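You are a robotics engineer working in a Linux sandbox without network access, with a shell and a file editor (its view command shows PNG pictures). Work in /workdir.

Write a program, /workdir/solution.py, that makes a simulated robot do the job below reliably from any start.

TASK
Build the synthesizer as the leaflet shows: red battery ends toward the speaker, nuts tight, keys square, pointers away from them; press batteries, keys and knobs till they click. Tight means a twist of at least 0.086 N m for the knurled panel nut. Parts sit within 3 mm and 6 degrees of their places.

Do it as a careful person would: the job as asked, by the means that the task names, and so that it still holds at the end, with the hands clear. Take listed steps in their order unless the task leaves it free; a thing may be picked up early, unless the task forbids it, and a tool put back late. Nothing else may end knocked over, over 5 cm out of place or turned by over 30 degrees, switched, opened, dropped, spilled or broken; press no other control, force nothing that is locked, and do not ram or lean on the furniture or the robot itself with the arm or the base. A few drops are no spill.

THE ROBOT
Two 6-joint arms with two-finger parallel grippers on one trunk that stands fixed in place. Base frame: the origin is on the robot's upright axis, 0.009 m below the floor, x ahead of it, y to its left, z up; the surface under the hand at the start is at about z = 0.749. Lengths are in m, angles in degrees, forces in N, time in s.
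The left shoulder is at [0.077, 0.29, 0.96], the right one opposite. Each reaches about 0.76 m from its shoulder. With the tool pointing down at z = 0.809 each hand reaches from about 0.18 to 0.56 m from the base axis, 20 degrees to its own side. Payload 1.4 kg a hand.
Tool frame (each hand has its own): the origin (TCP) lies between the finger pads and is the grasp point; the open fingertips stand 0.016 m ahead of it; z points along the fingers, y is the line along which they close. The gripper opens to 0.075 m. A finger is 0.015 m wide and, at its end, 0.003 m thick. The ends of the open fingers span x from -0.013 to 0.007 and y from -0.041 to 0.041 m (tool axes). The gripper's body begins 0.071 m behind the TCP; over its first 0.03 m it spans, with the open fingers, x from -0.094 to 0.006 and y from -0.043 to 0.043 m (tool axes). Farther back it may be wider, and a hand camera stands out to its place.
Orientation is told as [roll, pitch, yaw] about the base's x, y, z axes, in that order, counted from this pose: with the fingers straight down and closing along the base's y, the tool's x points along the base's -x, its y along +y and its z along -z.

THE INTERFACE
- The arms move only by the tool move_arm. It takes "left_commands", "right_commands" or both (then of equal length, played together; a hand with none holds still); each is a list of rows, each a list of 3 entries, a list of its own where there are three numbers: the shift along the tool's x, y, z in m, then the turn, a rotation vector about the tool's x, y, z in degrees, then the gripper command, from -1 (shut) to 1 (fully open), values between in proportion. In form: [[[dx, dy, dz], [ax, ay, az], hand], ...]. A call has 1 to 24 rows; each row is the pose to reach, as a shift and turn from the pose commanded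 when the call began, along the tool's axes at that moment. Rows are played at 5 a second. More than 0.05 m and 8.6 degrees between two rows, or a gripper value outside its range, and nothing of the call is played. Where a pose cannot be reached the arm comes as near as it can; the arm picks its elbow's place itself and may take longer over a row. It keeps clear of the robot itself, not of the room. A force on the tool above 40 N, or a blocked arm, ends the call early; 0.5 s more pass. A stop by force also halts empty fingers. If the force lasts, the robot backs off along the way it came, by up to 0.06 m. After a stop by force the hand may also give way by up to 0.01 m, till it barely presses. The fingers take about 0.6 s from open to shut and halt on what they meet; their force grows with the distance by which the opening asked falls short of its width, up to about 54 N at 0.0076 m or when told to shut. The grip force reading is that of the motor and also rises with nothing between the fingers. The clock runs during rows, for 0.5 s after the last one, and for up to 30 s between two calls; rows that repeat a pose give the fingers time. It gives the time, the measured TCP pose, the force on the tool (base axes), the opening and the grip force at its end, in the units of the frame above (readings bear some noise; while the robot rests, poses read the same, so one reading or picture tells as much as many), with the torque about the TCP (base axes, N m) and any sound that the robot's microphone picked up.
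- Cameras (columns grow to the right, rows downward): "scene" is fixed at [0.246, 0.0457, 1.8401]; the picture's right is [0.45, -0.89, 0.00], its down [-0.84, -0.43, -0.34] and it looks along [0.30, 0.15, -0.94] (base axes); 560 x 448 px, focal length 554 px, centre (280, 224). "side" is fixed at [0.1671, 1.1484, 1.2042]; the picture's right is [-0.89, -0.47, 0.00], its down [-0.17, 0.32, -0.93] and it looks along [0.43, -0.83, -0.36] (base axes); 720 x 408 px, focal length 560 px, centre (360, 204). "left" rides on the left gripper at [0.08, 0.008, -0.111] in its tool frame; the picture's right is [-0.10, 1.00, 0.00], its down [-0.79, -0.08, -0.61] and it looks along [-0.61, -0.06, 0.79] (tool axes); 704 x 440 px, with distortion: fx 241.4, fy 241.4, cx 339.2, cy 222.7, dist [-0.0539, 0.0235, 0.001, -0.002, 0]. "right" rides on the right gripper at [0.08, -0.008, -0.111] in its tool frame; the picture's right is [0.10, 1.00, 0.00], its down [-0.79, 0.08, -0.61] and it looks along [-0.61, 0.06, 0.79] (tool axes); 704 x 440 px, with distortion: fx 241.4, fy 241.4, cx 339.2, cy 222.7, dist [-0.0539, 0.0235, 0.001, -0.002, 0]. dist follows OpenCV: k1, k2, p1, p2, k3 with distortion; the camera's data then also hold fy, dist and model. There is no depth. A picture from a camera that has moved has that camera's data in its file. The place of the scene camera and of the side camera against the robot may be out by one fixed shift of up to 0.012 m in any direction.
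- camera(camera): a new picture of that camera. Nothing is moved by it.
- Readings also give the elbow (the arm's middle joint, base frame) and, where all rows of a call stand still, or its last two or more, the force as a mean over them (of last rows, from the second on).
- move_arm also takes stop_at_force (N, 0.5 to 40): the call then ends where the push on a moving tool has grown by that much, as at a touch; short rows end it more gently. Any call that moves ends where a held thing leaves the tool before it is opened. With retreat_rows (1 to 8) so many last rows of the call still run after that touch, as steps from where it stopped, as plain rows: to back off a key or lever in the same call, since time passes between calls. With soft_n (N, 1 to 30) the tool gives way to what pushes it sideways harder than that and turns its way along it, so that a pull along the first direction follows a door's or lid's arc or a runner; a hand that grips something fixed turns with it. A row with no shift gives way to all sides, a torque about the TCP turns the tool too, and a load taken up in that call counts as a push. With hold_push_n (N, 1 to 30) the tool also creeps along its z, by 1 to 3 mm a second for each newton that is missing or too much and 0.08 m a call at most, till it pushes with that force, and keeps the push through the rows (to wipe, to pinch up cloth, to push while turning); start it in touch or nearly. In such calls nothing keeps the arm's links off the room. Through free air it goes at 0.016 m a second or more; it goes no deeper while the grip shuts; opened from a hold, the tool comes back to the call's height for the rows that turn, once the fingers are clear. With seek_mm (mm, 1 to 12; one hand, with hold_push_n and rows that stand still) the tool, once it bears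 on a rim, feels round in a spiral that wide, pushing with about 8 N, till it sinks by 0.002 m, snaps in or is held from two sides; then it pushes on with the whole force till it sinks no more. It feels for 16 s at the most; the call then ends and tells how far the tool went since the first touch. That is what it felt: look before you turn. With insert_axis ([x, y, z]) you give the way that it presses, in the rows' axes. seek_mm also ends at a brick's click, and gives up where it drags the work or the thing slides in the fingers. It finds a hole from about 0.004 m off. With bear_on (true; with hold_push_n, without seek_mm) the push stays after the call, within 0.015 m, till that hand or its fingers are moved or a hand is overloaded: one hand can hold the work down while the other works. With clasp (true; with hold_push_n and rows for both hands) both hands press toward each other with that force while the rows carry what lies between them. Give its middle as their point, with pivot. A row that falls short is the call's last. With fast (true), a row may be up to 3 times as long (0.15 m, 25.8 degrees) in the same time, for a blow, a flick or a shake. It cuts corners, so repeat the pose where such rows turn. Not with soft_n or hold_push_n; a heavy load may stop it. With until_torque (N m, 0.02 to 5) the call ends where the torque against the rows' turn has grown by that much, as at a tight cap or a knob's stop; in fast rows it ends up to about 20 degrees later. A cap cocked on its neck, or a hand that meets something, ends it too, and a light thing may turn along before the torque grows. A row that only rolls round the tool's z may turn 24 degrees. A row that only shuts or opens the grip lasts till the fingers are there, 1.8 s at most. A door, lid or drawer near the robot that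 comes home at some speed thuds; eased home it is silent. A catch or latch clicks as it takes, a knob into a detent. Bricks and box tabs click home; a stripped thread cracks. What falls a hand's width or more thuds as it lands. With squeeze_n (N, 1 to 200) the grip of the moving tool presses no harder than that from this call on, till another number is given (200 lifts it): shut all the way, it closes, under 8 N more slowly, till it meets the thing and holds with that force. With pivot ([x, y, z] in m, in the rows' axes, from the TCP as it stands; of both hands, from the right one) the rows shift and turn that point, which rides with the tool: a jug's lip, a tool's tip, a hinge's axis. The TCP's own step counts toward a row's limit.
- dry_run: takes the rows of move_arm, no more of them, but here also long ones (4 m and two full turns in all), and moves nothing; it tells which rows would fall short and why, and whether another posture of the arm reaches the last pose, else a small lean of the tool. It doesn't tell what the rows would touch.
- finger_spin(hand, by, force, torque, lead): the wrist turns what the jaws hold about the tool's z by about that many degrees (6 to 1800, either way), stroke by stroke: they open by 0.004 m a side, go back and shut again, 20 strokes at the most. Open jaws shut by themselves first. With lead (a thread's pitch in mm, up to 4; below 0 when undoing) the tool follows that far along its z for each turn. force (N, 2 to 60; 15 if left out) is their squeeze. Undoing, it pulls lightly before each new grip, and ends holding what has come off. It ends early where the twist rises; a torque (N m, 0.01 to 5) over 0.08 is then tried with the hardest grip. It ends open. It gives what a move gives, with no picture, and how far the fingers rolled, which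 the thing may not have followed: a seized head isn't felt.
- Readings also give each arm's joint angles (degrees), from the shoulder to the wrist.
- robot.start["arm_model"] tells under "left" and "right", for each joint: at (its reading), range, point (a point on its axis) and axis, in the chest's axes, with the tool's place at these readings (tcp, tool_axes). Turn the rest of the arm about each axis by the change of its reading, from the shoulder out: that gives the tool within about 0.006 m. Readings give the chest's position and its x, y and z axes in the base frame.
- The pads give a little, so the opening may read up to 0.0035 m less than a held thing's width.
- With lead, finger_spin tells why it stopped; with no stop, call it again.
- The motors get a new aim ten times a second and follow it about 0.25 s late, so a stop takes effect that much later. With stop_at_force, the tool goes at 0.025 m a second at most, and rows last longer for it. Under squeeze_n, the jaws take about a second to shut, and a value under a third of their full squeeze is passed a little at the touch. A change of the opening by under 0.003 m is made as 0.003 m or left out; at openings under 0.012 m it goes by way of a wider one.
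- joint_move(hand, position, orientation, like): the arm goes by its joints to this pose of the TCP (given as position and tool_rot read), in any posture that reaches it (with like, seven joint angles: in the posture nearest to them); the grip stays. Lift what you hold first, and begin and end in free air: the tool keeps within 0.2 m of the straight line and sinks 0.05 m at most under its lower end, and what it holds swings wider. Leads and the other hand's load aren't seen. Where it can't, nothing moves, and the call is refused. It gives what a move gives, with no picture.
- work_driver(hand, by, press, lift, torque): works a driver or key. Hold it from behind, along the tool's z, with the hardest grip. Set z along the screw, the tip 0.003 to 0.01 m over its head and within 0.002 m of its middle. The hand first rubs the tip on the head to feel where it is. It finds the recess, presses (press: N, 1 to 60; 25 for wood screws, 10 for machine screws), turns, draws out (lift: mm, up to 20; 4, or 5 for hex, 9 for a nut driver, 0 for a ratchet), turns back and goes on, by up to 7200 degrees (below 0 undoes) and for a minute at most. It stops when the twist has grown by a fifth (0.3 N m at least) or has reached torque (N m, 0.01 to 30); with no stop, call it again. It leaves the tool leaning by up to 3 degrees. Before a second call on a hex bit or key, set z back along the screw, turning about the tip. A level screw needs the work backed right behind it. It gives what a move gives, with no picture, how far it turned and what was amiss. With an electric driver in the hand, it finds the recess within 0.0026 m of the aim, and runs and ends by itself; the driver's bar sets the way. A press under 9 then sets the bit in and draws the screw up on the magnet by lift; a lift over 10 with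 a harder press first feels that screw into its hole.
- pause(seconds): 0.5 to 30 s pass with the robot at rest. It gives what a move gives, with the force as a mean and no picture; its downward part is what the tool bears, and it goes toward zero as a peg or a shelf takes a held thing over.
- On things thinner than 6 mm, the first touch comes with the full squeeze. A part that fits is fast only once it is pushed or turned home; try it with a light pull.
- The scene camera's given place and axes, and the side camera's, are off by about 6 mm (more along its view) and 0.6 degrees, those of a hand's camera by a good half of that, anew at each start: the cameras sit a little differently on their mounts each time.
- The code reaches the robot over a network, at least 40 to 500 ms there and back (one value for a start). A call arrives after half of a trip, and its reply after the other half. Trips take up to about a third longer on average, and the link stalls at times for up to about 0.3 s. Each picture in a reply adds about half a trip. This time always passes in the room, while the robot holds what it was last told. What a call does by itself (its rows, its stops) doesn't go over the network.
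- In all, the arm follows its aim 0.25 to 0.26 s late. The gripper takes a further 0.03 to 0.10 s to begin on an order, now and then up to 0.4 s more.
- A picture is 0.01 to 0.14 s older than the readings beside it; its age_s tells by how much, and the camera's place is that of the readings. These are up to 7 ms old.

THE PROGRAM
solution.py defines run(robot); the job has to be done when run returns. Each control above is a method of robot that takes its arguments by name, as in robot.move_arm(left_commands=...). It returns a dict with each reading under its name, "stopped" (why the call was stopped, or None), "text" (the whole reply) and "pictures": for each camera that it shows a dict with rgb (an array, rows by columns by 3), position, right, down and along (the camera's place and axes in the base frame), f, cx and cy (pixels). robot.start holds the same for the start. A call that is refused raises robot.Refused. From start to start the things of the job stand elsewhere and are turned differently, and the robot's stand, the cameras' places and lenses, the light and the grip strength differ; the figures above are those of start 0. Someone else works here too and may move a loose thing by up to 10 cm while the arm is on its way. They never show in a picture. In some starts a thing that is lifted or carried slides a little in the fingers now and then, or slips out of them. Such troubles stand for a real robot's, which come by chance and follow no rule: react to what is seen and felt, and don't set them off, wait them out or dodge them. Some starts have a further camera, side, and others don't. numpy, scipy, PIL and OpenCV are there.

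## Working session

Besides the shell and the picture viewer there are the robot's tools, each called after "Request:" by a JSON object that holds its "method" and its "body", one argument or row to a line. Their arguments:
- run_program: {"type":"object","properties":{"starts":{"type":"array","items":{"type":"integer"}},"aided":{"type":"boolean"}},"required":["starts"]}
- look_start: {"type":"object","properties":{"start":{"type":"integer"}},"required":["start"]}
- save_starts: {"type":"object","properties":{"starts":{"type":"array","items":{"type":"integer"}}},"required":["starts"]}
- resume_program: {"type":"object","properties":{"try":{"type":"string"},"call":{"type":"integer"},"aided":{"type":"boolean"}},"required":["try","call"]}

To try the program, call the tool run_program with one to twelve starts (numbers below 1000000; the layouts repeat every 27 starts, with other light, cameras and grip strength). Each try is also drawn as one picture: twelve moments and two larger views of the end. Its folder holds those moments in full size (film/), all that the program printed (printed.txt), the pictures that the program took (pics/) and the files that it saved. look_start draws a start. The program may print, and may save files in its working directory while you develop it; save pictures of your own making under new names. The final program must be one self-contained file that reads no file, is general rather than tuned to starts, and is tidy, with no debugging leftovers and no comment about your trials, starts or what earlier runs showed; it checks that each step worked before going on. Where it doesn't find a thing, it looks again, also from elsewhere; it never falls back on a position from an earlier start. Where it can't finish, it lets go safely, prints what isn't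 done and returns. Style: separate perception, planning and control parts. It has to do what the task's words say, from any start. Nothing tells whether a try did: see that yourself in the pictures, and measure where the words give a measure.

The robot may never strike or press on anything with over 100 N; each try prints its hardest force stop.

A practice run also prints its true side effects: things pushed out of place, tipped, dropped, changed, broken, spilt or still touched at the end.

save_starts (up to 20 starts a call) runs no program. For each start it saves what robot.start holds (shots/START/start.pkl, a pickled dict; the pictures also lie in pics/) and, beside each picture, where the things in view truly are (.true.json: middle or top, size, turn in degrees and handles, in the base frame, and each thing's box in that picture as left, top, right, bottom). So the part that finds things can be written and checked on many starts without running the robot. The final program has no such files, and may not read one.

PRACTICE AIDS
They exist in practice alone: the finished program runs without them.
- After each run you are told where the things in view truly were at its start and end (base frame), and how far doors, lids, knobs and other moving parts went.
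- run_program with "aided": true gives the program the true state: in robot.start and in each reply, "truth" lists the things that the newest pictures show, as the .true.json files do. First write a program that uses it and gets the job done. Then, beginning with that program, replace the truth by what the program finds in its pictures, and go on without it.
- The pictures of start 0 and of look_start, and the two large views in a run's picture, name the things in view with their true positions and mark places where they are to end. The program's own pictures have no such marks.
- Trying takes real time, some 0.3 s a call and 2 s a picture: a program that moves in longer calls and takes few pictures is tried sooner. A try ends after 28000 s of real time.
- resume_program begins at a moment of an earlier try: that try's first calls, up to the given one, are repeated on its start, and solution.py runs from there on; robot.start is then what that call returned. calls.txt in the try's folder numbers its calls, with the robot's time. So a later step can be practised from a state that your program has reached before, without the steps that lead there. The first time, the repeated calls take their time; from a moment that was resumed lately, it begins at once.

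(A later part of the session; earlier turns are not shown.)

View /tmp/a.png

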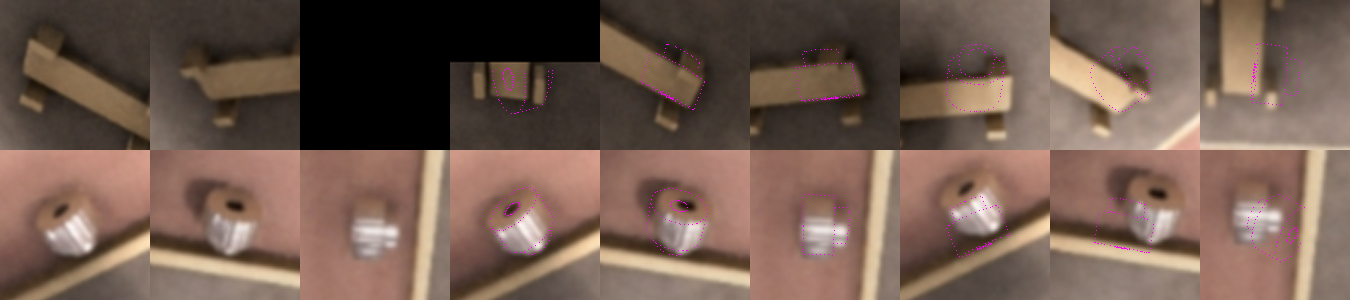

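```bash
cd /workdir && ls && wc -l parts/* && cat build.py && cat parts/e_find.py
```

```text
build.py
dev
parts
pics
runs
scenes.pkl
shots
solution.py
src
start0
tools
v
   167 parts/a_geometry.py
   218 parts/b_shapes.py
   365 parts/c_track.py
   126 parts/d_scene.py
   308 parts/e_find.py
   296 parts/f_plan.py
   215 parts/g_control.py
   543 parts/h_job.py
  2238 total
import sys,glob
src='\n\n'.join(open(f).read() for f in sorted(glob.glob('/workdir/parts/[a-y]_*.py')))
for f in sys.argv[1:]: src+='\n\n'+open(f'/workdir/dev/{f}.py').read()
compile(src,'solution.py','exec'); open('/workdir/solution.py','w').write(src); print(src.count('\n'),'lines')
import symtable,builtins
top=symtable.symtable(src,'s','exec'); names={s.get_name() for s in top.get_symbols() if s.is_assigned() or s.is_imported()}|set(dir(builtins))
def walk(t):
    for s in t.get_symbols():
        if s.is_global() and s.get_name() not in names: print('UNDEFINED',s.get_name(),'in',t.get_name())
    for c in t.get_children(): walk(c)
walk(top)
# =============================================================================
# Perception 3: finding things whose place is not known
# =============================================================================

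SEARCHED = np.array([[140, -540], [880, 880]])
ON_FLOOR = ((3, 3, 0.4), (0.3, 0.3, 12))
PROPPED = ((3, 3, 3), (10, 10, 12))
AROUND = 9 * np.array([[0, 0, 1], [1, 0, 1], [-1, 0, 1], [0, 1, 1], [0, -1, 1]])
RESTS = {"board": (14, doubt((10, 10, 7), (7, 5, 3))), "panel": (14, doubt((10, 10, 7), (6, 2, 3)))}

# How a kind stands out from above: weights of log red, green and blue, length, width, height.
Look = namedtuple("Look", "tint length width height")
DARK = (-0.33, -0.33, -0.33)
LOOKS = {
    "tray": [Look((-1, 0, 0.3), 264, 250, 8)],
    "plinth": [Look((0, -0.6, -0.4), 262, 82, 14)],
    "board": [Look((-1, 1, 0), 252, 58, 20)],
    "panel": [Look(DARK, 252, 60, 20)],
    "speaker": [Look(DARK, 33, 33, 22)],
    "battery": [Look((-1, 1, 0), 38, 15, 12)],
    "red knob": [Look((1, -1, 0), 20, 20, 12)],
    "yellow knob": [Look((0.3, 0.7, -1), 20, 20, 12)],
    "green knob": [Look((-0.7, 1, -0.3), 20, 20, 12)],
    "blue knob": [Look((-0.7, -0.3, 1), 20, 20, 12)],
    "key": [Look((-0.3, 0, 1.3), 20, 20, 14)],
    "nut": [Look(DARK, 6, 6, 21), Look(DARK, 6, 6, 13), Look((-2, 0, 2), 16, 16, 10), Look(DARK, 16, 16, 12),
            Look((0, 0, 1), 16, 16, 16)]}


def slopes_from_above(views, tint, height, cell):
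    """The direction in which a tint grows sharply, on a level grid, averaged over views; and the grid's corner."""
    eyes = np.array([camera[:2, 3] for _, camera in views])
    low, high = np.maximum(eyes.min(0) - 430, SEARCHED[0]), np.minimum(eyes.max(0) + 430, SEARCHED[1])
    x, y = np.meshgrid(*(np.arange(a + 1.5 * cell, b, 4 * cell) for a, b in zip(low, high)), indexing="ij")
    total, count = 0, 0.05
    for picture, camera in views:
        points = carry(inv(camera), np.dstack([x, y, np.full(x.shape, height)]))
        weight = cv2.erode(picture.shows(points) * ((camera[Z, 3] - height) / norm(points, axis=2)) ** 4,
                           cv2.getStructuringElement(cv2.MORPH_CROSS, (3, 3)))
        weight, pixels = (cv2.resize(a.astype(np.float32), None, fx=4, fy=4) for a in (weight, picture.project(points)))
        value = cv2.GaussianBlur(picture.sample(pixels, picture.log_blur(1.0) @ np.float32(tint)), (0, 0), 0.8)
        along_x, along_y = np.gradient(value)
        total = total + np.array([along_x, along_y]) * (weight / (cv2.magnitude(along_x, along_y) + 0.05))
        count = count + weight
    return total / count, low


def candidates(views, look, table, most):
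    """The places on the table that stand out with this look on all four sides, as (merit, pose), best first."""
    cell = 4 if look.length > 100 else 1.5
    slopes, corner = slopes_from_above(views, look.tint, table[Z, 3] + look.height, cell)
    rows, columns = slopes.shape[1:]
    half = np.array([look.length, look.width]) / 2 / cell
    border = int(norm(half)) + 2
    slopes = np.pad(slopes, ((0, 0), (border, border), (border, border)))
    best, best_yaw = np.zeros((2, rows, columns), np.float32)
    for yaw in [0] if look.length == look.width else range(-90, 90, 3 if look.length > 100 else 15):
        sides = []
        for quarter in range(4):
            out, along = turn(Z, yaw + 90 * quarter)[:2, :2].T.astype(np.float32)
            inward = cv2.dilate(-out[X] * slopes[X] - out[Y] * slopes[Y], np.ones((3, 3) if half[0] > 3 else (1, 1)))
            marks = np.linspace(-0.85, 0.85, 7) if look.length > 100 else np.linspace(-0.4, 0.4, 3)
            offsets = np.rint(border + out * half[quarter % 2] + np.outer(marks, along) * half[1 - quarter % 2])
            sides.append(sum(inward[i:i + rows, j:j + columns] for i, j in offsets.astype(int)) / len(marks))
        merit = np.sqrt(np.sqrt(np.prod(np.maximum(sides, 0.02), 0)))
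        best_yaw[merit > best] = yaw
        best = np.maximum(best, merit)
    peaks = np.argwhere((best >= cv2.dilate(best, np.ones((13, 13)))) & (best > 0.08))
    peaks = sorted(map(tuple, peaks), key=lambda peak: -best[peak])[:most]
    return [(best[peak], table @ shift(*corner + np.multiply(peak, cell)) @ turn(Z, best_yaw[peak])) for peak in peaks]


def clearness(view, points):
    """Grows with the share of the points that a view shows, and with their nearness."""
    points = carry(inv(view.camera), points)
    return (view.picture.shows(points) / np.sqrt(norm(points, axis=1))).mean()


def nearest_views(views, point, count=3):
    """The nearest of the views that show a point with its surroundings."""
    views = [view for view in views if view.picture.shows(carry(inv(view.camera), point + AROUND)).all()]
    return sorted(views, key=lambda view: norm(view.camera[:3, 3] - point))[:count]


def resting_ways(kind):
    """The ways in which a small part may rest: orientation, deviations, and how much less likely it is."""
    headings, halves = turn(Z, np.arange(0, 360, 45)), turn(Z, np.arange(0, 180, 30))
    upright = turn(Z, [0, 30, 60] if kind == "key" else [0])
    if kind == "battery":
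        ways = [(combine(turn(Z, [0, 180]), shift(6)), PROPPED, 0)]
    elif kind == "speaker":
        ways = [(upright, ON_FLOOR, 0), (upright, PROPPED, 0.03), (combine(headings, turn(Y, 45)), PROPPED, 0.03),
                (combine(headings, turn(Y, 90)), ON_FLOOR, 0.1), (combine(turn(Y, 180)), ON_FLOOR, 0.15)]
    else:
        lying = combine(headings if kind == "nut" else halves, turn(Y, 90))
        ways = [(upright, ON_FLOOR, 0), (lying, ON_FLOOR, 0.04 * (kind != "key")),
                (combine(headings, turn(Y, 35), turn(Z, [0, 45] if kind == "key" else 0)), PROPPED, 0.06)]
        ways += [(combine(turn(Y, 180)), ON_FLOOR, 0.1), (combine(headings, turn(Y, 52)), ON_FLOOR, 0.05)] * (kind == "nut")
    return [(rest, deviations, handicap) for rests, deviations, handicap in ways for rest in rests]


def unmarked(part):
    """A part's shape, less a knob's pointer."""
    return Shape(part.shape.solids[:1]) if part.kind == "knob" else part.shape


Sighting = namedtuple("Sighting", "score place spread")


class Finder:
    """Tries shapes at the candidate places and keeps what fits the pictures best."""
    FAINT, LEAST, SURE = 0.24, 0.33, 0.45

    def __init__(self, scene):
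        self.scene = scene
        self.mistaken, self.possible = [], {}

    def long_thing(self, body, shots, rise=0):
        """Finds a tray, the plinth, the board or the panel, even before the arms' errors are known."""
        scene = self.scene
        body.parent = None
        views = [scene.recall(shot) for shot in shots]
        groups = [[index] for index in range(len(shots))]
        groups += [[index for index, shot in enumerate(shots) if shot.side == side] for side in SHOULDERS]
        height, spread = RESTS.get(body.kind, (0, doubt((12, 12, 0), (0, 0, 3))))
        rivals = [tray.pose[:3, 3] for tray in scene.trays if tray.parent and body.kind == "tray"]
        trials = []
        for group in filter(None, groups):
            found = candidates([views[index] for index in group], LOOKS[body.kind][0], shift(z=rise) @ scene.table.pose, 4)
            for merit, place in found:
                marks = carry(place @ shift(z=height), body.shape.centres)
                nearest = sorted(group, key=lambda index: -clearness(views[index], marks))[:3]
                trials += [(merit, shots[index], inv(scene.table.pose) @ place) for index in nearest
                           if all(norm(place[:3, 3] - rival) > 200 for rival in rivals)]
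        best = (0.5, None, None)
        for count, (_, shot, place) in enumerate(sorted(trials, key=lambda trial: -trial[0])):
            if count >= 8 and best[0] > 0.66:
                break
            scene.recall(shot)
            for local in combine(place, shift(z=height), turn(Z, [0, 90, -90] if body.kind == "tray" else [0, 180])):
                if body.kind != "tray" or local[X, X] > 0.7:
                    fit = scene.measure(shot, body.put(scene.table, local, spread))
                    best = max(best, (fit.score - 0.6 * max(0.45 - fit.share, 0), shot, local), key=lambda trial: trial[0])
        body.parent = None
        if best[1]:
            scene.recall(best[1])
            scene.track(best[1], body.put(scene.table, best[2], spread))
        return bool(best[1])

    def examine(self, part, shape, views, place, spread):
        """Fits one guess to each of the views in turn."""
        scores, slack = [], doubt(0.8, 0.2)
        for picture, camera in views:
            expected, others = inv(camera) @ place, self.scene.placed(camera, part)
            fit = locate(picture, shape, others, expected, spread + slack)
            scores.append(fit.score * min(fit.share / 0.5, 1) * min(likeness(picture, shape, fit.view, others) + 0.3, 1))
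            if part.kind == "nut":
                ends = fit.view @ turn(X, [0, 180])
                scores[-1] += 0.3 * sum(self.bore([View(picture, np.eye(4))], end, part) for end in ends)
            if np.mean(scores) < 0.15:
                break
            if fit.score > 0.25:
                gain = spread @ inv(np.eye(6) + fit.information @ (spread + slack))
                place = moved(place, gain @ (fit.information @ twist_between(expected, fit.view) + fit.pull))
                spread = spread - gain @ fit.information @ spread
        return Sighting(sum(scores) / max(len(views), 1), place, (spread + spread.T) / 2)

    def identify(self, part, views, spot):
        """How well a small part fits near a spot, resting in the likeliest way."""
        views, shape = nearest_views(views, spot[:3, 3], 4), unmarked(part)
        floors = self.scene.floor(spot[:3, 3] + 1.7 * AROUND, part)
        uneven = np.ptp(floors) > 2
        best = Sighting(0, spot, None)
        for rest, deviations, handicap in resting_ways(part.kind):
            if deviations is PROPPED and not uneven and part.shape.radius < 15:
                continue
            for floor in (floors.min(), floors.max()) if uneven and deviations is ON_FLOOR else [floors.min()]:
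                place = spot @ rest
                place[Z, 3] = floor - carry(rest, shape.points)[:, Z].min()
                trial = self.examine(part, shape, views[:3], place, doubt(*deviations, place))
                sunk = 6 - self.scene.gaps(trial.place[None, :3, 3], 6, part)[0]
                best = max(best, trial._replace(score=trial.score - handicap - 0.1 * sunk), key=lambda sighting: sighting.score)
        return best._replace(place=self.oriented(part, views, best.place))

    def oriented(self, part, views, place):
        """Settles what the outline leaves open: which end is red or has the bore, and where the pointer is."""
        if part.kind == "battery":
            end_for_end = place @ shift(-12.7) @ turn(Z, 180)
            if self.redness(views, end_for_end) > self.redness(views, place) + 0.15:
                place = end_for_end
            return aligned(shift(*place[:3, 3]) @ turn(Z, heading(place[:3, X])), place[:3, X] * [1, 1, 0], place[:3, X])
        if part.kind in ("key", "knob"):
            views, likely = [self.centred(view, part, place) for view in views], 0.3 * UP + 0.03 * part.pose[:3, Z]
            facing = [abs(unit((inv(place) @ view.camera)[:3, 3])[Z]) for view in views]
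            end_on = [view for view, each in zip(views, facing) if each > max(facing) - 0.15]
            place = max(place, place @ turn(X, 180), key=lambda end: (
                likely @ end[:3, Z] - self.bore(end_on, end, part)
                + (part.kind == "knob") * self.stripe(end_on, end, part).max(initial=0)))
        if part.kind == "knob":
            place = place @ turn(Z, 5 * self.stripe(views, place, part).argmax())
            place = self.examine(part, part.shape, views, place, doubt(0.3, (0.3, 0.3, 6))).place
        return place

    def centred(self, view, part, place):
        """The view with its camera set right by the outline of a part at that place."""
        fit = locate(view.picture, unmarked(part), self.scene.placed(view.camera, part), inv(view.camera) @ place, doubt(1, 1))
        return view._replace(camera=place @ inv(fit.view)) if fit.score > FAINTLY_SEEN else view

    @staticmethod
    def redness(views, place):
        """How red the front end of a battery at this place shows."""
        ends = [(picture, carry(inv(camera) @ place, [[15, 0, 2], [18, 0, 2], [21, 0, 2]])) for picture, camera in views]
        colours = [picture.sample(picture.project(end)[None])[0] * picture.shows(end)[:, None] for picture, end in ends]
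        return sum(np.log((red + 25) / (green + 25)).mean() for red, green, _ in map(np.transpose, colours)) / max(len(views), 1)

    @staticmethod
    def circles(views, place, radii, height):
        """For each view of a part's top face: how squarely it is seen, and its colours along circles."""
        points = np.multiply.outer(radii, turn(Z, np.arange(0, 360, 5))[:, :3, Y]) + height * UP
        for picture, camera in views:
            facing = unit(carry(inv(place), camera[:3, 3])[0] - height * UP)[Z]
            if facing > 0.2:
                yield (facing - 0.2) / 0.75, picture.sample(picture.project(carry(inv(camera) @ place, points)))

    def bore(self, views, end, part):
        """Above zero if the middle of this end of a part is dark, below zero if it is plain."""
        radii, gain, heights = {"nut": ((1.4, 4.3), 1, [0]), "knob": ((2.1, 5.6), 2, [0]),
                                "key": ((1.6, 5.6), 3, [-1.1, 0, 1.1, 2.2])}[part.kind]
        return max(sum(weight * np.clip(gain * np.diff(np.log(np.median(colours.max(2), axis=1) + 10))[0] - 0.3, -0.3, 0.6)
                       for weight, colours in self.circles(views, end, radii, height))
                   for height in part.shape.points[:, Z].max() + heights)

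    def stripe(self, views, end, knob):
        """For each direction on this end of a knob: above zero if it shows the pointer."""
        channel, sign = int(knob.name == "red knob"), -1 if knob.name == "yellow knob" else 1
        rings = [(weight, sign * np.log(colours[..., channel] + 20).mean(0))
                 for weight, colours in self.circles(views, end, (3.5, 5, 6.5), 8.1)]
        return sum((weight * (ring - np.median(ring) - 0.3) for weight, ring in rings), np.zeros(72))

    def sightings(self, part, views, count, near, rise):
        """Tries a small part at the spots that look most like it, lying that high above the table."""
        scene, level, spots, found = self.scene, shift(z=rise) @ self.scene.table.pose, [], []
        for look in LOOKS[part.name]:
            spots += candidates(views, look, level, 100)
            spots += [(merit - 0.15, spot) for view in views for merit, spot in candidates([view], look, level, 20)]
        if near is not None:
            spots.append((0.6, shift(*near[:2], rise) @ scene.table.pose))
        if not spots:
            return found
        centres = np.array([spot[:3, 3] for _, spot in spots])
        heights = np.max([scene.floor(centres + offset) for offset in AROUND], 0) - centres[:, Z]
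        far_out = scene.beyond_trays(centres)
        merits = np.array([merit for merit, _ in spots]) - 0.3 * (abs(heights) > TRAY_HEIGHT + 2) - 0.25 * far_out
        merits[scene.occupied(centres, 10)] = 0
        if near is not None:
            merits -= np.minimum(norm((centres - near)[:, :2], axis=1) / 600, 0.2)
        merits -= 0.12 * np.minimum(sum(norm((centres - wrong)[:, :2], axis=1) < 12 for wrong in self.mistaken), 2)
        while len(found) < count + (14 if near is None else 8) and merits.max() > 0.15:
            best = merits.argmax()
            sighting = self.identify(part, views, spots[best][1])
            credit = 0.4 * (merits[best] - 0.55) - 0.15 * far_out[best]
            found.append(sighting._replace(score=sighting.score + credit))
            merits[norm(centres - centres[best], axis=1) < (9 if sighting.score > self.SURE else 5)] = 0
            if len(found) > count + len(LOOKS[part.name]) and sum(each.score > self.SURE for each in found) >= count:
                break
        return found

    def confirm(self, part, views, guess):
        """How well a part fits where it is expected; that counts for more than a fit elsewhere."""
        views = nearest_views(views, guess[:3, 3])
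        score, place, spread = self.examine(part, part.shape, views, guess, doubt(1.5, (3, 3, 6), guess))
        return Sighting(1.2 * score, self.oriented(part, views, place) if part.kind in ("knob", "battery") else place, spread)

    def neighbours(self, part, views):
        """Brings up to date where the small parts around a part lie."""
        scene = self.scene
        for other in scene.known(part):
            was, gap = other.local, part.shape.distance(carry(inv(part.pose), other.pose[:3, 3]), 50)[0]
            if other.kind not in LONG_KINDS and other.parent is scene.table and gap < 50:
                score, place, _ = self.confirm(other, views, other.pose)
                if score > self.SURE:
                    other.local = inv(scene.table.pose) @ place
                elif nearest_views(views, place[:3, 3]) and not self.small_parts([other], views):
                    other.put(scene.table, was, doubt(*ON_FLOOR, was))

    def small_parts(self, parts, views, guesses=()):
        """Finds parts that are all alike; guesses are poses at which the first of them is expected."""
        scene, part, missing = self.scene, parts[0], list(parts)
        near = part.pose[:3, 3] if part.parent else None
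        for each in parts:
            each.parent = None
        found = self.sightings(part, views, len(parts), near, 0)
        for guess in guesses:
            sighting = self.confirm(part, views, guess)
            found += [sighting] * int(apart(sighting.place, guess, 0) < 5)
        if sum(sighting.score > self.SURE for sighting in found) < len(parts):
            top = scene.layers()[0]
            rise = top.shape.solids[0].points[:, Z].max() + top.local[Z, 3] - 4
            # The bare stems there look much like nuts.
            found += [sighting._replace(score=sighting.score - 0.2 * (part.kind == "nut"))
                      for sighting in self.sightings(part, views, 1, near, rise)]
        found.sort(key=lambda sighting: -sighting.score)
        self.possible[part.name] = [place for score, place, _ in found if score > self.FAINT]
        for score, place, spread in found:
            if missing and score > self.LEAST and not scene.occupied(place[:3, 3], 13):
                spread = spread + doubt((2, 2, 0.3), (0.3, 0.3, 3), place)
                missing.pop(0).put(scene.table, inv(scene.table.pose) @ place, spread)
        return not missing
```

```bash
cd /workdir && cat parts/h_job.py
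```

```text
# =============================================================================
# The job 1: looking around
# =============================================================================

NUDGED = doubt((5, 5, 0), (0, 0, 3))
SHOVED = doubt((25, 12, 0), (0, 0, 5))
SLID = doubt(6, 14)


class Lookout:
    """Takes the cameras to where something is to be seen. One arm works at a time; the other waits aside."""
    # Bearing and distance from the shoulder, height over the table, outward tilt.
    PARKED = {"left": (50, 250, 185, 0), "right": (-50, 250, 185, 0)}
    ROUNDS = {
        "left": [(50, 260, 140, 0), (40, 460, 150, 10), (18, 470, 215, 15), (15, 340, 140, 0), (0, 250, 140, 0),
                 (-15, 460, 150, 10), (-25, 330, 225, 0), (-42, 460, 140, 10), (-50, 260, 140, 0)],
        "right": [(-10, 260, 140, 0), (-5, 460, 150, 10), (20, 470, 215, 15), (42, 460, 140, 10), (22, 360, 140, 0),
                  (45, 260, 140, 0), (15, 230, 140, 0)]}

    def __init__(self, robot, scene, planner):
        self.robot, self.scene, self.planner = robot, scene, planner
        self.finder = Finder(scene)
        self.arms = {}
        self.arms.update({side: Arm(robot, scene, side, self.arms) for side in SHOULDERS})
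        self.active = None
        self.random = np.random.default_rng(0)
        self.rounds_made = 0

    def posture(self, side, bearing, distance, height, tilt):
        place = shift(*SHOULDERS[side][:2], self.scene.table.pose[Z, 3] + height) @ turn(Z, bearing) @ shift(distance)
        return solve_joints(side, place @ turn(Y, -tilt) @ FINGERS_DOWN)

    def spread_arms(self):
        for side in ("right", "left"):
            self.arms[side].jump(self.posture(side, *self.PARKED[side]))

    def use(self, side):
        """Parks the arm that worked last, unless it is this one."""
        if self.active not in (side, None):
            self.arms[self.active].travel(self.posture(self.active, *self.PARKED[self.active]))
        self.active = side
        return self.arms.get(side)

    def shoot(self, arm):
        shot = self.scene.shot(arm.side, self.robot.camera(camera=arm.side)["pictures"][arm.side])
        self.scene.recall(shot)
        if arm.opening:
            self.scene.track_fingers(shot)
        self.scene.mask_gripper(shot)
        return shot

    def shoot_from(self, side, joints):
        arm = self.use(side)
        arm.opening = 75
        arm.travel(joints)
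        return self.shoot(arm)

    def circle(self, target, slant, swings=(-52, 0, 52)):
        """Shots of a point from several sides."""
        side = min(SHOULDERS, key=lambda side: norm(target - SHOULDERS[side]) - 60 * (side == self.active))
        tools = [self.planner.vantage(side, target, swing + self.random.uniform(-8, 8), slant) for swing in swings]
        return [self.shoot_from(side, self.arms[side].joints_for(tool)) for cost, tool in tools if np.isfinite(cost)]

    def follow(self, body, shots, leeway=None):
        """Tracks a body through shots, nearest first; gives how many of them show it."""
        scene, count = self.scene, 0
        for shot in sorted(shots, key=lambda shot: norm(shot.picture.reported[:3, 3] - body.pose[:3, 3])):
            scene.recall(shot)
            count += scene.track(shot, body, 0.47, 0.25, None if count else leeway) is not None
        return count

    def views(self, shots):
        """The shots, each with its camera's pose as the long things in it tell."""
        scene, views = self.scene, []
        for shot in shots:
            scene.recall(shot)
            for body in scene.known():
                if body.kind in LONG_KINDS:
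                    scene.track(shot, body, 0.42, 0.2, 4 * NUDGED if body.kind == "tray" else None)
            views.append(scene.recall(shot))
        return views

    def see_stack(self, shot, leeway=NUDGED):
        """Tracks the plinth with the layers on it; tells whether any of them shows."""
        self.scene.plinth.loosen(0.02 * NUDGED)
        seen = False
        for body in self.scene.layers():
            seen |= self.scene.track(shot, body, FAINTLY_SEEN, 0.05, None if seen else leeway) is not None
        return seen

    def find_long(self, body, shots):
        """Looks for a long thing where it was, else all over the shots. A covered plinth is found by its top layer."""
        scene = self.scene
        top = scene.layers()[0] if body is scene.plinth else body
        if body.parent:
            body.loosen(NUDGED)
            if self.follow(top, shots, None if body.kind == "tray" else SLID if top is body else SHOVED):
                return True
        if top is body:
            rises = (0, 30) if body.kind in RESTS else (0,)
            return any(self.finder.long_thing(body, shots, rise) and self.follow(body, shots) for rise in rises)
        seat = top.local
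        found = self.finder.long_thing(top, shots, seat[Z, 3] - RESTS[top.kind][0])
        if found:
            body.put(scene.table, flat_under(top.local @ inv(seat)), NUDGED)
        top.put(body, seat, doubt(0.5, 0.3))
        return found and self.follow(top, shots) > 0

    def survey(self):
        """Looks over the whole table with both hands, each time from other places, and finds all loose things."""
        scene, shots = self.scene, []
        loose = [part for part in scene.parts if part.kind not in LONG_KINDS and part.parent is not scene.plinth]
        for part in loose:
            part.parent = None
        for (side, stops), tray, others in zip(self.ROUNDS.items(), scene.trays, ([scene.plinth, scene.board], [scene.panel])):
            change = self.random.uniform([-8, -20, 0, 0], [8, 0, 25, 5]) * min(self.rounds_made, 1)
            own = [self.shoot_from(side, self.posture(side, *stop + change)) for stop in stops]
            if scene.plinth.parent:
                self.follow(scene.layers()[0], own, NUDGED)
            if self.find_long(tray, own):
                own += sum((self.circle(point, 17, [0]) for point in carry(tray.pose, [[70, -70, 15], [70, 70, 15]])), [])
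            for body in others:
                if body.parent is not scene.plinth:
                    self.find_long(body, own)
            shots += own
        self.rounds_made += 1
        for body in [scene.plinth, scene.board, scene.panel, *scene.trays]:
            if body.parent is None:
                self.find_long(body, shots)
        views = self.views(shots)
        for name in LOOKS:
            alike = [part for part in loose if part.name == name]
            if alike:
                self.finder.small_parts(alike, views)
        scene.catch_up()

    def look_end_on(self, part, views):
        """A low look along a part that lies on its side, to tell its top from its bore."""
        middle = part.pose[:3, 3]
        self.scene.catch_up()
        swing = wrapped(heading(part.pose[:3, Z]) - heading(middle - SHOULDERS[self.active]), 180)
        views = nearest_views(views + self.views(self.circle(middle, 58, [swing])), middle, 4)
        part.local = inv(self.scene.table.pose) @ self.finder.oriented(part, views, part.pose)

    def look_closely(self, part, seat):
        """Looks at a part where it was last seen, and again if it lies aside from there; tells whether it was found."""
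        scene = self.scene
        for leeway in (50 if part.kind in LONG_KINDS else 25, 50, np.inf):
            last = part.pose
            shots = self.circle(last[:3, 3], 17 if part.kind in LONG_KINDS else 36)
            if part.kind in LONG_KINDS:
                found = self.find_long(part, shots)
                views = [scene.recall(shot) for shot in shots]
            else:
                scene.plinth.loosen(0.2 * NUDGED)
                views, home = self.views(shots), scene.plinth.pose @ seat
                found = self.finder.small_parts([part], views, [home] * int(apart(home, last, 0) < 60))
                if found and part.kind in ("knob", "key") and abs(part.pose[Z, Z]) < 0.6:
                    self.look_end_on(part, views)
            scene.catch_up()
            if not found:
                self.finder.mistaken.append(last[:3, 3])
                part.parent = None
                return False
            if apart(part.pose, last, 0) < leeway:
                self.finder.neighbours(part, views)
                return True

    def inspect(self, part, seat=None):
        """Finds just how a part lies: where it was last seen, or else at the likeliest places all over the table."""
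        scene = self.scene
        if part.parent and self.look_closely(part, seat):
            return
        for _ in range(4):
            self.survey()
            others, visited = self.finder.possible.get(part.name, []), [part.pose]
            if part.parent and self.look_closely(part, seat):
                return
            for place in others:
                if len(visited) < 5 and apart(np.array(visited), place, 0).min() > 25 and not scene.occupied(place[:3, 3], 13):
                    visited.append(place)
                    if self.look_closely(part.put(scene.table, inv(scene.table.pose) @ place, NUDGED), seat):
                        return
        raise Lost(f"the {part.name} isn't to be found")


# =============================================================================
# The job 2: handling the parts
# =============================================================================

class Hands:
    """Takes, fits, lays down, presses and tightens, and checks each of these."""
    SQUEEZE = {"battery": 40, "speaker": 30}

    def __init__(self, scene, planner, lookout):
        self.scene, self.planner, self.lookout = scene, planner, lookout
        self.taken_from = self.as_taken = None
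        self.missed = []

    def approach(self, part, move):
        """Brings the hand down to a part, looking on the way that it still lies there.

        A part that was missed here before and then found here again only hides in the hand's shadow.
        """
        arm, grip, where = self.lookout.use(move.side), move.grasp.grips, part.pose[:3, 3]
        arm.opening = move.grasp.opening
        arm.hover(part.pose @ grip)
        part.loosen(doubt((1, 1, 0), (0, 0, 1), part.pose))
        seen = self.scene.track(self.lookout.shoot(arm), part, 0.36, leeway=doubt((4, 4, 0), (0, 0, 3), part.pose))
        if not seen and all(norm(where - earlier) > 8 for earlier in self.missed):
            self.missed.append(where)
            raise Setback(f"the {part.name} isn't where it was")
        arm.settle(shift(z=16) @ part.pose @ grip, 1.2)
        self.scene.track(self.lookout.shoot(arm), part, 0.36)
        return arm

    def pick(self, part, move):
        arm, grasp = self.approach(part, move), move.grasp
        if (abs(arm.reach(part.pose @ grasp.grips)) > [3.5, 3.5, 6.5 if part.kind in ON_STEMS else 3.5]).any():
            raise Setback(f"the fingers don't get around the {part.name}")
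        if abs(arm.grip(self.SQUEEZE.get(part.kind, 200)) + 1 - grasp.width) > max(3.2, grasp.opening - grasp.width - 16):
            raise Setback(f"the {part.name} isn't well between the fingers")
        # The pads centre and square the part; along them it stays as it lay.
        held = moved(np.eye(4), twist_between(arm.model.pose, part.pose @ grasp.grips) * [1, 0, 1, 0, 1, 0]) @ inv(grasp.grips)
        from_tips = adjoint(inv(held) @ shift(z=FINGERTIP - 2))
        spin = 7 if part.kind == "knob" or grasp.width < 10 else 1.5
        self.taken_from = Move(0, move.side, grasp._replace(eased=grasp.grips), part.pose, False)
        self.as_taken = held, from_tips @ doubt((0.9, 0.3, 0.6), (1.2, 1.5, spin)) @ from_tips.T
        arm.load, arm.snapped = part.put(arm.model, *self.as_taken), False
        arm.lift(30)
        self.check_grip(arm)

    def holds(self, arm):
        return arm.model.opening > 0.7 * self.taken_from.grasp.width - 2

    def check_grip(self, arm):
        if not self.holds(arm):
            raise Setback(f"the {arm.load.name} has slipped out")

    def see_load(self, arm, shot):
        """Finds how the load sits in the fingers: as it was taken, or slid down from there; tells whether it shows."""
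        part, last, (taken, spread) = arm.load, arm.load.local, self.as_taken
        seen = self.scene.track(shot, part.put(arm.model, taken, spread), 0.4, leeway=doubt((1.5, 0.3, 4), (3, 4, 3), last))
        if part.kind not in RESTS:
            seen = seen and (part.local - taken)[Z, 3] > -5
        elif not seen:
            seen = self.scene.track(shot, part, 0.4, leeway=doubt((10, 0.5, 8), (3, 8, 3), last))
            self.as_taken = part.local, spread
        if not seen:
            part.put(arm.model, last, spread)
        return bool(seen)

    def let_go(self, arm, parent, opening):
        part, place = arm.load, arm.load.pose
        part.put(parent, inv(parent.pose) @ place, doubt(1.5, 2))
        if part is self.scene.plinth:
            part.put(parent, flat_under(part.local), NUDGED)
        arm.open_to(opening)
        arm.lift(HOVER)

    def lay(self, part, move):
        """Sets the held part down on a free place."""
        arm, tool = self.lookout.arms[move.side], move.goal @ move.grasp.eased
        arm.hover(tool)
        self.see_load(arm, self.lookout.shoot(arm))
        lowest, floor = (carry(place, part.shape.points)[:, Z].min() for place in (tool @ part.local, move.goal))
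        tool = shift(z=min(floor - lowest, 8) - 0.5) @ tool
        with contextlib.suppress(Setback):
            arm.ease(tool, 5)
        if (arm.model.pose - tool)[Z, 3] > 7 and move is not self.taken_from:
            self.planner.obstructed.append(carry(move.goal, 0.7 * part.shape.points))
            raise Setback(f"something lies under the {part.name}")
        self.let_go(arm, self.scene.table, move.grasp.opening)

    def drag(self, part, move):
        """Drags a flat part along with the fingertips."""
        arm, grip = self.approach(part, move), move.grasp.grips
        arm.ease(shift(z=-5) @ part.pose @ grip, 3)
        arm.pull(part.pose @ grip, move.goal @ grip)
        part.put(self.scene.table, inv(self.scene.table.pose) @ move.goal, NUDGED)
        arm.lift(HOVER)

    def fit(self, part, move):
        """Lowers the held part onto its seat, and lets go once it has sunk in."""
        arm, plinth, lookout = self.lookout.arms[move.side], self.scene.plinth, self.lookout
        seat, clear = inv(plinth.pose) @ move.goal, CLEAR_OF_SEAT[part.kind]

        def tool(ahead, above):
            place = plinth.pose @ shift(z=above) @ seat @ inv(part.local)
            return shift(*ahead * unit(place[:2, X])) @ place

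        def height():
            return (inv(plinth.pose) @ part.pose - seat)[Z, 3]

        arm.hover(self.planner.beside(move.side, tool(0, 0), clear + 25) if part.kind in RESTS else tool(0, 0), clear + 25)
        if not lookout.see_stack(lookout.shoot(arm), SHOVED):
            raise Displaced("the plinth isn't where it was")
        for offset in (0, -1.4, 1.4, -3, 3):
            self.check_grip(arm)
            for _ in range(3):
                aimed = tool(offset, clear)
                arm.settle(aimed)
                shot = lookout.shoot(arm)
                if not self.see_load(arm, shot) and part.kind in RESTS:
                    raise Setback(f"the {part.name} hangs askew")
                if not lookout.see_stack(shot) and part.kind not in RESTS:
                    raise Displaced("the plinth isn't under the hand")
                if apart(aimed @ part.local, tool(offset, clear) @ part.local, max(part.shape.radius, 25)) < 1:
                    break
            arm.snapped = False
            arm.ease(tool(offset, -3), 2)
            rim = height()
            for radii in ((0.5, 3), (3, 4.5), (4.5, 6)) if SUNK_IN[part.kind] < rim else ():
                arm.rub(tool(offset, rim), *radii)
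                if height() < rim - 2:
                    arm.ease(tool(offset, -3), 2)
                    break
            if part.kind in CLICKING and height() < SUNK_IN[part.kind] + 1:
                arm.press((10, 17, 24))
            if arm.snapped or height() < SUNK_IN[part.kind]:
                self.let_go(arm, plinth, move.grasp.opening - 4)
                return arm.snapped
            arm.lift(clear + 3)
        raise Setback(f"the {part.name} doesn't go onto its seat")

    def push_home(self, part):
        """Presses a part that sits on its seat with the shut fingertips; tells whether it snapped."""
        move = self.planner.fingertips_on(part)
        arm, top = self.lookout.use(move.side), inv(self.scene.plinth.pose) @ move.goal @ move.grasp.grips
        arm.opening = 0
        arm.hover(move.goal @ move.grasp.grips, 25)
        if not self.lookout.see_stack(self.lookout.shoot(arm)):
            raise Displaced("the plinth isn't where it was")
        arm.settle(shift(z=7) @ self.scene.plinth.pose @ top, 1)
        arm.snapped = False
        arm.ease(shift(z=-4) @ self.scene.plinth.pose @ top, 2)
        arm.press((12, 20, 27, 33, 37))
        arm.lift(HOVER)
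        return arm.snapped

    def tighten(self, nut, seat):
        """Turns a nut down stroke by stroke till it resists, then gives it a firm last twist."""
        plinth, lookout = self.scene.plinth, self.lookout
        side = min(SHOULDERS, key=lambda side: norm(nut.pose[:3, 3] - SHOULDERS[side]))
        arm, rise = lookout.use(side), np.clip(nut.local[Z, 3] - seat[Z, 3], 0, NUT_TRAVEL)

        def tool(angle, height):
            place = shift(*carry(plinth.pose @ seat, [0, 0, rise + 11.5 + height])[0])
            return place @ turn(Z, heading(place[:3, 3] - SHOULDERS[side]) + angle) @ FINGERS_DOWN

        def sweep(start, end, step, height):
            angles = np.linspace(start, end, 2 + int(abs(end - start) / step))
            return np.array([arm.joints_for(tool(angle, height)) for angle in angles])

        arm.opening = 30
        arm.hover(tool(STROKE, 0), 22)
        for _ in range(24):
            if not lookout.see_stack(lookout.shoot(arm)):
                raise Displaced("the plinth isn't where it was")
            arm.settle(tool(STROKE, 0), 1.2)
            if abs(arm.grip(30) - 15.5) > 2.5:
                raise Setback("the nut isn't between the fingers")
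            resisted = arm.wind(sweep(STROKE, -STROKE, 7.9, -5))
            angle = wrapped(heading(arm.model.pose[:3, X]) - heading(tool(0, 0)[:3, X]))
            tight = resisted and angle > STROKE - 35 and arm.wrench(arm.joints_for(tool(angle, -10)), NUT_TWIST)
            arm.open_to(30)
            if tight:
                arm.lift(HOVER)
                return True
            rise = max(rise - NUT_PITCH * (STROKE - angle) / 360, 0)
            arm.play(list(sweep(angle, STROKE, 12, 0)), fast=True)
        raise Setback("the nut doesn't get tight")

    def recover(self):
        """After a setback: puts a held part back where it lay, and brings the hand clear."""
        arm = self.lookout.arms[self.lookout.active or "left"]
        for last_chance in (False, False, True):
            try:
                if arm.load and not last_chance:
                    arm.play([arm.aim] * 4)
                if arm.load and arm.snapped:
                    self.let_go(arm, self.scene.plinth, self.taken_from.grasp.opening - 4)
                elif arm.load and (last_chance or not self.holds(arm)):
                    arm.load.put(self.scene.table, flat_under(arm.load.pose) @ shift(z=10 * (arm.load.kind != "plinth")), NUDGED)
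                    arm.open_to(min(arm.model.opening + 10, 75))
                    arm.lift(20)
                elif arm.load:
                    self.lay(arm.load, self.planner.set_aside(arm.load, self.taken_from))
                else:
                    arm.open_to(max(arm.opening, min(arm.model.opening + 8, 75) * (arm.opening == 0)))
                    arm.lift(20)
                return
            except Setback:
                continue


# =============================================================================
# The job 3: the leaflet's steps
# =============================================================================

def sits(kind, miss, proud):
    """Whether a part that is off its seat by this pose stands square on it, at most that much too high."""
    askew = abs(wrapped(heading(miss[:3, X]), {"speaker": 1, "nut": 1, "key": 90}.get(kind, 360)))
    tilt = abs(np.degrees(miss[Z, X])) if kind == "battery" else lean(miss)
    aside, steepest = (3, 3) if kind in RESTS else (5.5, 14) if kind in ON_STEMS else (4, 8)
    return norm(miss[:2, 3]) < aside and -5 < miss[Z, 3] < proud and askew < 6 and tilt < steepest


class Assembly:
    ATTEMPTS = 12

    def __init__(self, robot):
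        self.scene = scene = Scene(robot.start)
        self.planner = Planner(scene)
        self.lookout = Lookout(robot, scene, self.planner)
        self.hands = Hands(scene, self.planner, self.lookout)
        self.to_do, self.clicked = list(scene.parts[1:]), []
        self.drags = 0

    def build(self):
        self.lookout.spread_arms()
        self.bring_plinth(25)
        done = []
        for seat in SEATS:
            alike = [part for part in self.to_do if part.name == self.to_do[0].name]
            leftmost = max(alike, key=lambda part: part.pose[Y, 3] if part.parent else -np.inf)
            self.install(leftmost, seat)
            done.append((leftmost, seat))
        for part, seat in self.amiss(done):
            if part in self.clicked:
                print(f"The {part.name} has clicked home, but doesn't show square on its seat.")
            else:
                self.to_do.append(part)
                self.install(part, seat, part.kind == "nut")

    def amiss(self, done):
        """A last look over the work; gives the parts on the panel that don't show on their seats."""
        plinth, lookout, wrong = self.scene.plinth, self.lookout, []
        views = lookout.views(sum((lookout.circle(point, 25, (-40, 40)) for point in carry(plinth.pose, [[-60, 0, 60], [60, 0, 60]])), []))
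        for part, seat in done:
            if part.kind in ON_STEMS:
                score, place, _ = lookout.finder.confirm(part, views, part.pose)
                if score < Finder.LEAST or not sits(part.kind, inv(plinth.pose @ seat) @ place, 3):
                    wrong.append((part, seat))
        self.scene.catch_up()
        return wrong

    def bring_plinth(self, near_enough):
        """Finds the plinth and, as long as its clips lie open to the hand, stands it where both hands can work on it."""
        plinth, shunned = self.scene.plinth, []
        for attempt in range(self.ATTEMPTS):
            try:
                self.lookout.inspect(plinth)
                if self.scene.speaker.parent is plinth:
                    return
                if lean(plinth.pose) > 3:
                    self.planner.obstructed.append(carry(plinth.pose, 0.7 * plinth.shape.points))
                places = self.planner.work_places()
                if lean(plinth.pose) < 3 and apart(places, plinth.pose, STUDS[1]).min() < near_enough + 10 * attempt:
                    return
                move = self.planner.next_move(plinth, places, shunned)
                shunned.append(plinth.pose @ move.grasp.grips)
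                self.hands.pick(plinth, move)
                shunned.pop()
                self.hands.lay(plinth, move)
            except Setback:
                self.hands.recover()
        raise Lost("the plinth can't be brought within reach")

    def install(self, part, seat, fast=False):
        """Brings a part onto its seat, by way of free places where need be, and makes it fast."""
        plinth, shunned, in_view, efforts = self.scene.plinth, [], False, 0

        def seated(proud=SUNK_IN[part.kind] + 1.5):
            return sits(part.kind, inv(plinth.pose @ seat) @ part.pose, proud)

        for _ in range(self.ATTEMPTS):
            move = None
            try:
                if not in_view:
                    self.lookout.inspect(part, seat)
                if seated():
                    if fast and efforts > 1 or seated(2.5) and (fast or efforts > 2 or part.kind not in (*CLICKING, "nut")):
                        break
                    part.put(plinth, inv(plinth.pose) @ part.pose, doubt(0.5, 0.5))
                    fast = self.hands.tighten(part, seat) if part.kind == "nut" else self.hands.push_home(part)
                    part.local[:3, 3], efforts = seat[:3, 3], efforts + 1
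                else:
                    move, fast = self.plan(part, seat, shunned), False
                    tried = part.pose @ move.grasp.grips
                    if move.grasp.width == 0:
                        self.hands.drag(part, move)
                    else:
                        self.hands.pick(part, move)
                        fast = self.hands.fit(part, move) if move.final else self.hands.lay(part, move)
                if fast and part.kind in CLICKING:
                    self.clicked.append(part)
                    break
                in_view = part.parent is plinth and (fast or move) and self.glance(part) and seated()
            except (Setback, LinAlgError) as setback:
                self.hands.recover()
                in_view = False
                if isinstance(setback, Displaced):
                    self.bring_plinth(60)
                elif move:
                    shunned.append(tried)
                    self.lookout.finder.mistaken.append(tried[:3, 3])
        else:
            raise Lost(f"the {part.name} can't be brought home")
        self.to_do.remove(part.put(plinth, seat, doubt(0.3, 0.15)))

    def plan(self, part, seat, shunned):
        goals = combine(self.scene.plinth.pose, seat, SYMMETRIES.get(part.kind, np.eye(4)))
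        move = self.planner.next_move(part, goals, shunned)
        if part is self.scene.panel and move.cost > 8 + 2 * self.drags:
            drag = self.planner.drag(part, goals, 9 if self.drags < 2 else 20)
            if drag.cost < move.cost - 1:
                move, self.drags = drag, self.drags + 1
        if not np.isfinite(move.cost):
            raise Setback(f"the {part.name} is out of reach")
        return move

    def glance(self, part):
        """One look, from where the hand is, at a part that it has just left on the plinth."""
        shot = self.lookout.shoot(self.lookout.arms[self.lookout.active])
        part.loosen(doubt(1, 1.5))
        if not self.lookout.see_stack(shot) or not self.scene.track(shot, part, 0.45, 0.25):
            return False
        views = [self.scene.recall(shot)]
        return part.kind != "battery" or apart(self.lookout.finder.oriented(part, views, part.pose), part.pose, 0) < 1


def run(robot):
    assembly = Assembly(robot)
    try:
        assembly.build()
    except (Lost, Setback, ValueError) as reason:
        print(f"Stopped: {reason}. Not done:", ", ".join(part.name for part in assembly.to_do))
        assembly.hands.recover()
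    try:
        assembly.lookout.use(None)
    except Setback as reason:
        print("The hand could not be parked:", reason)
```

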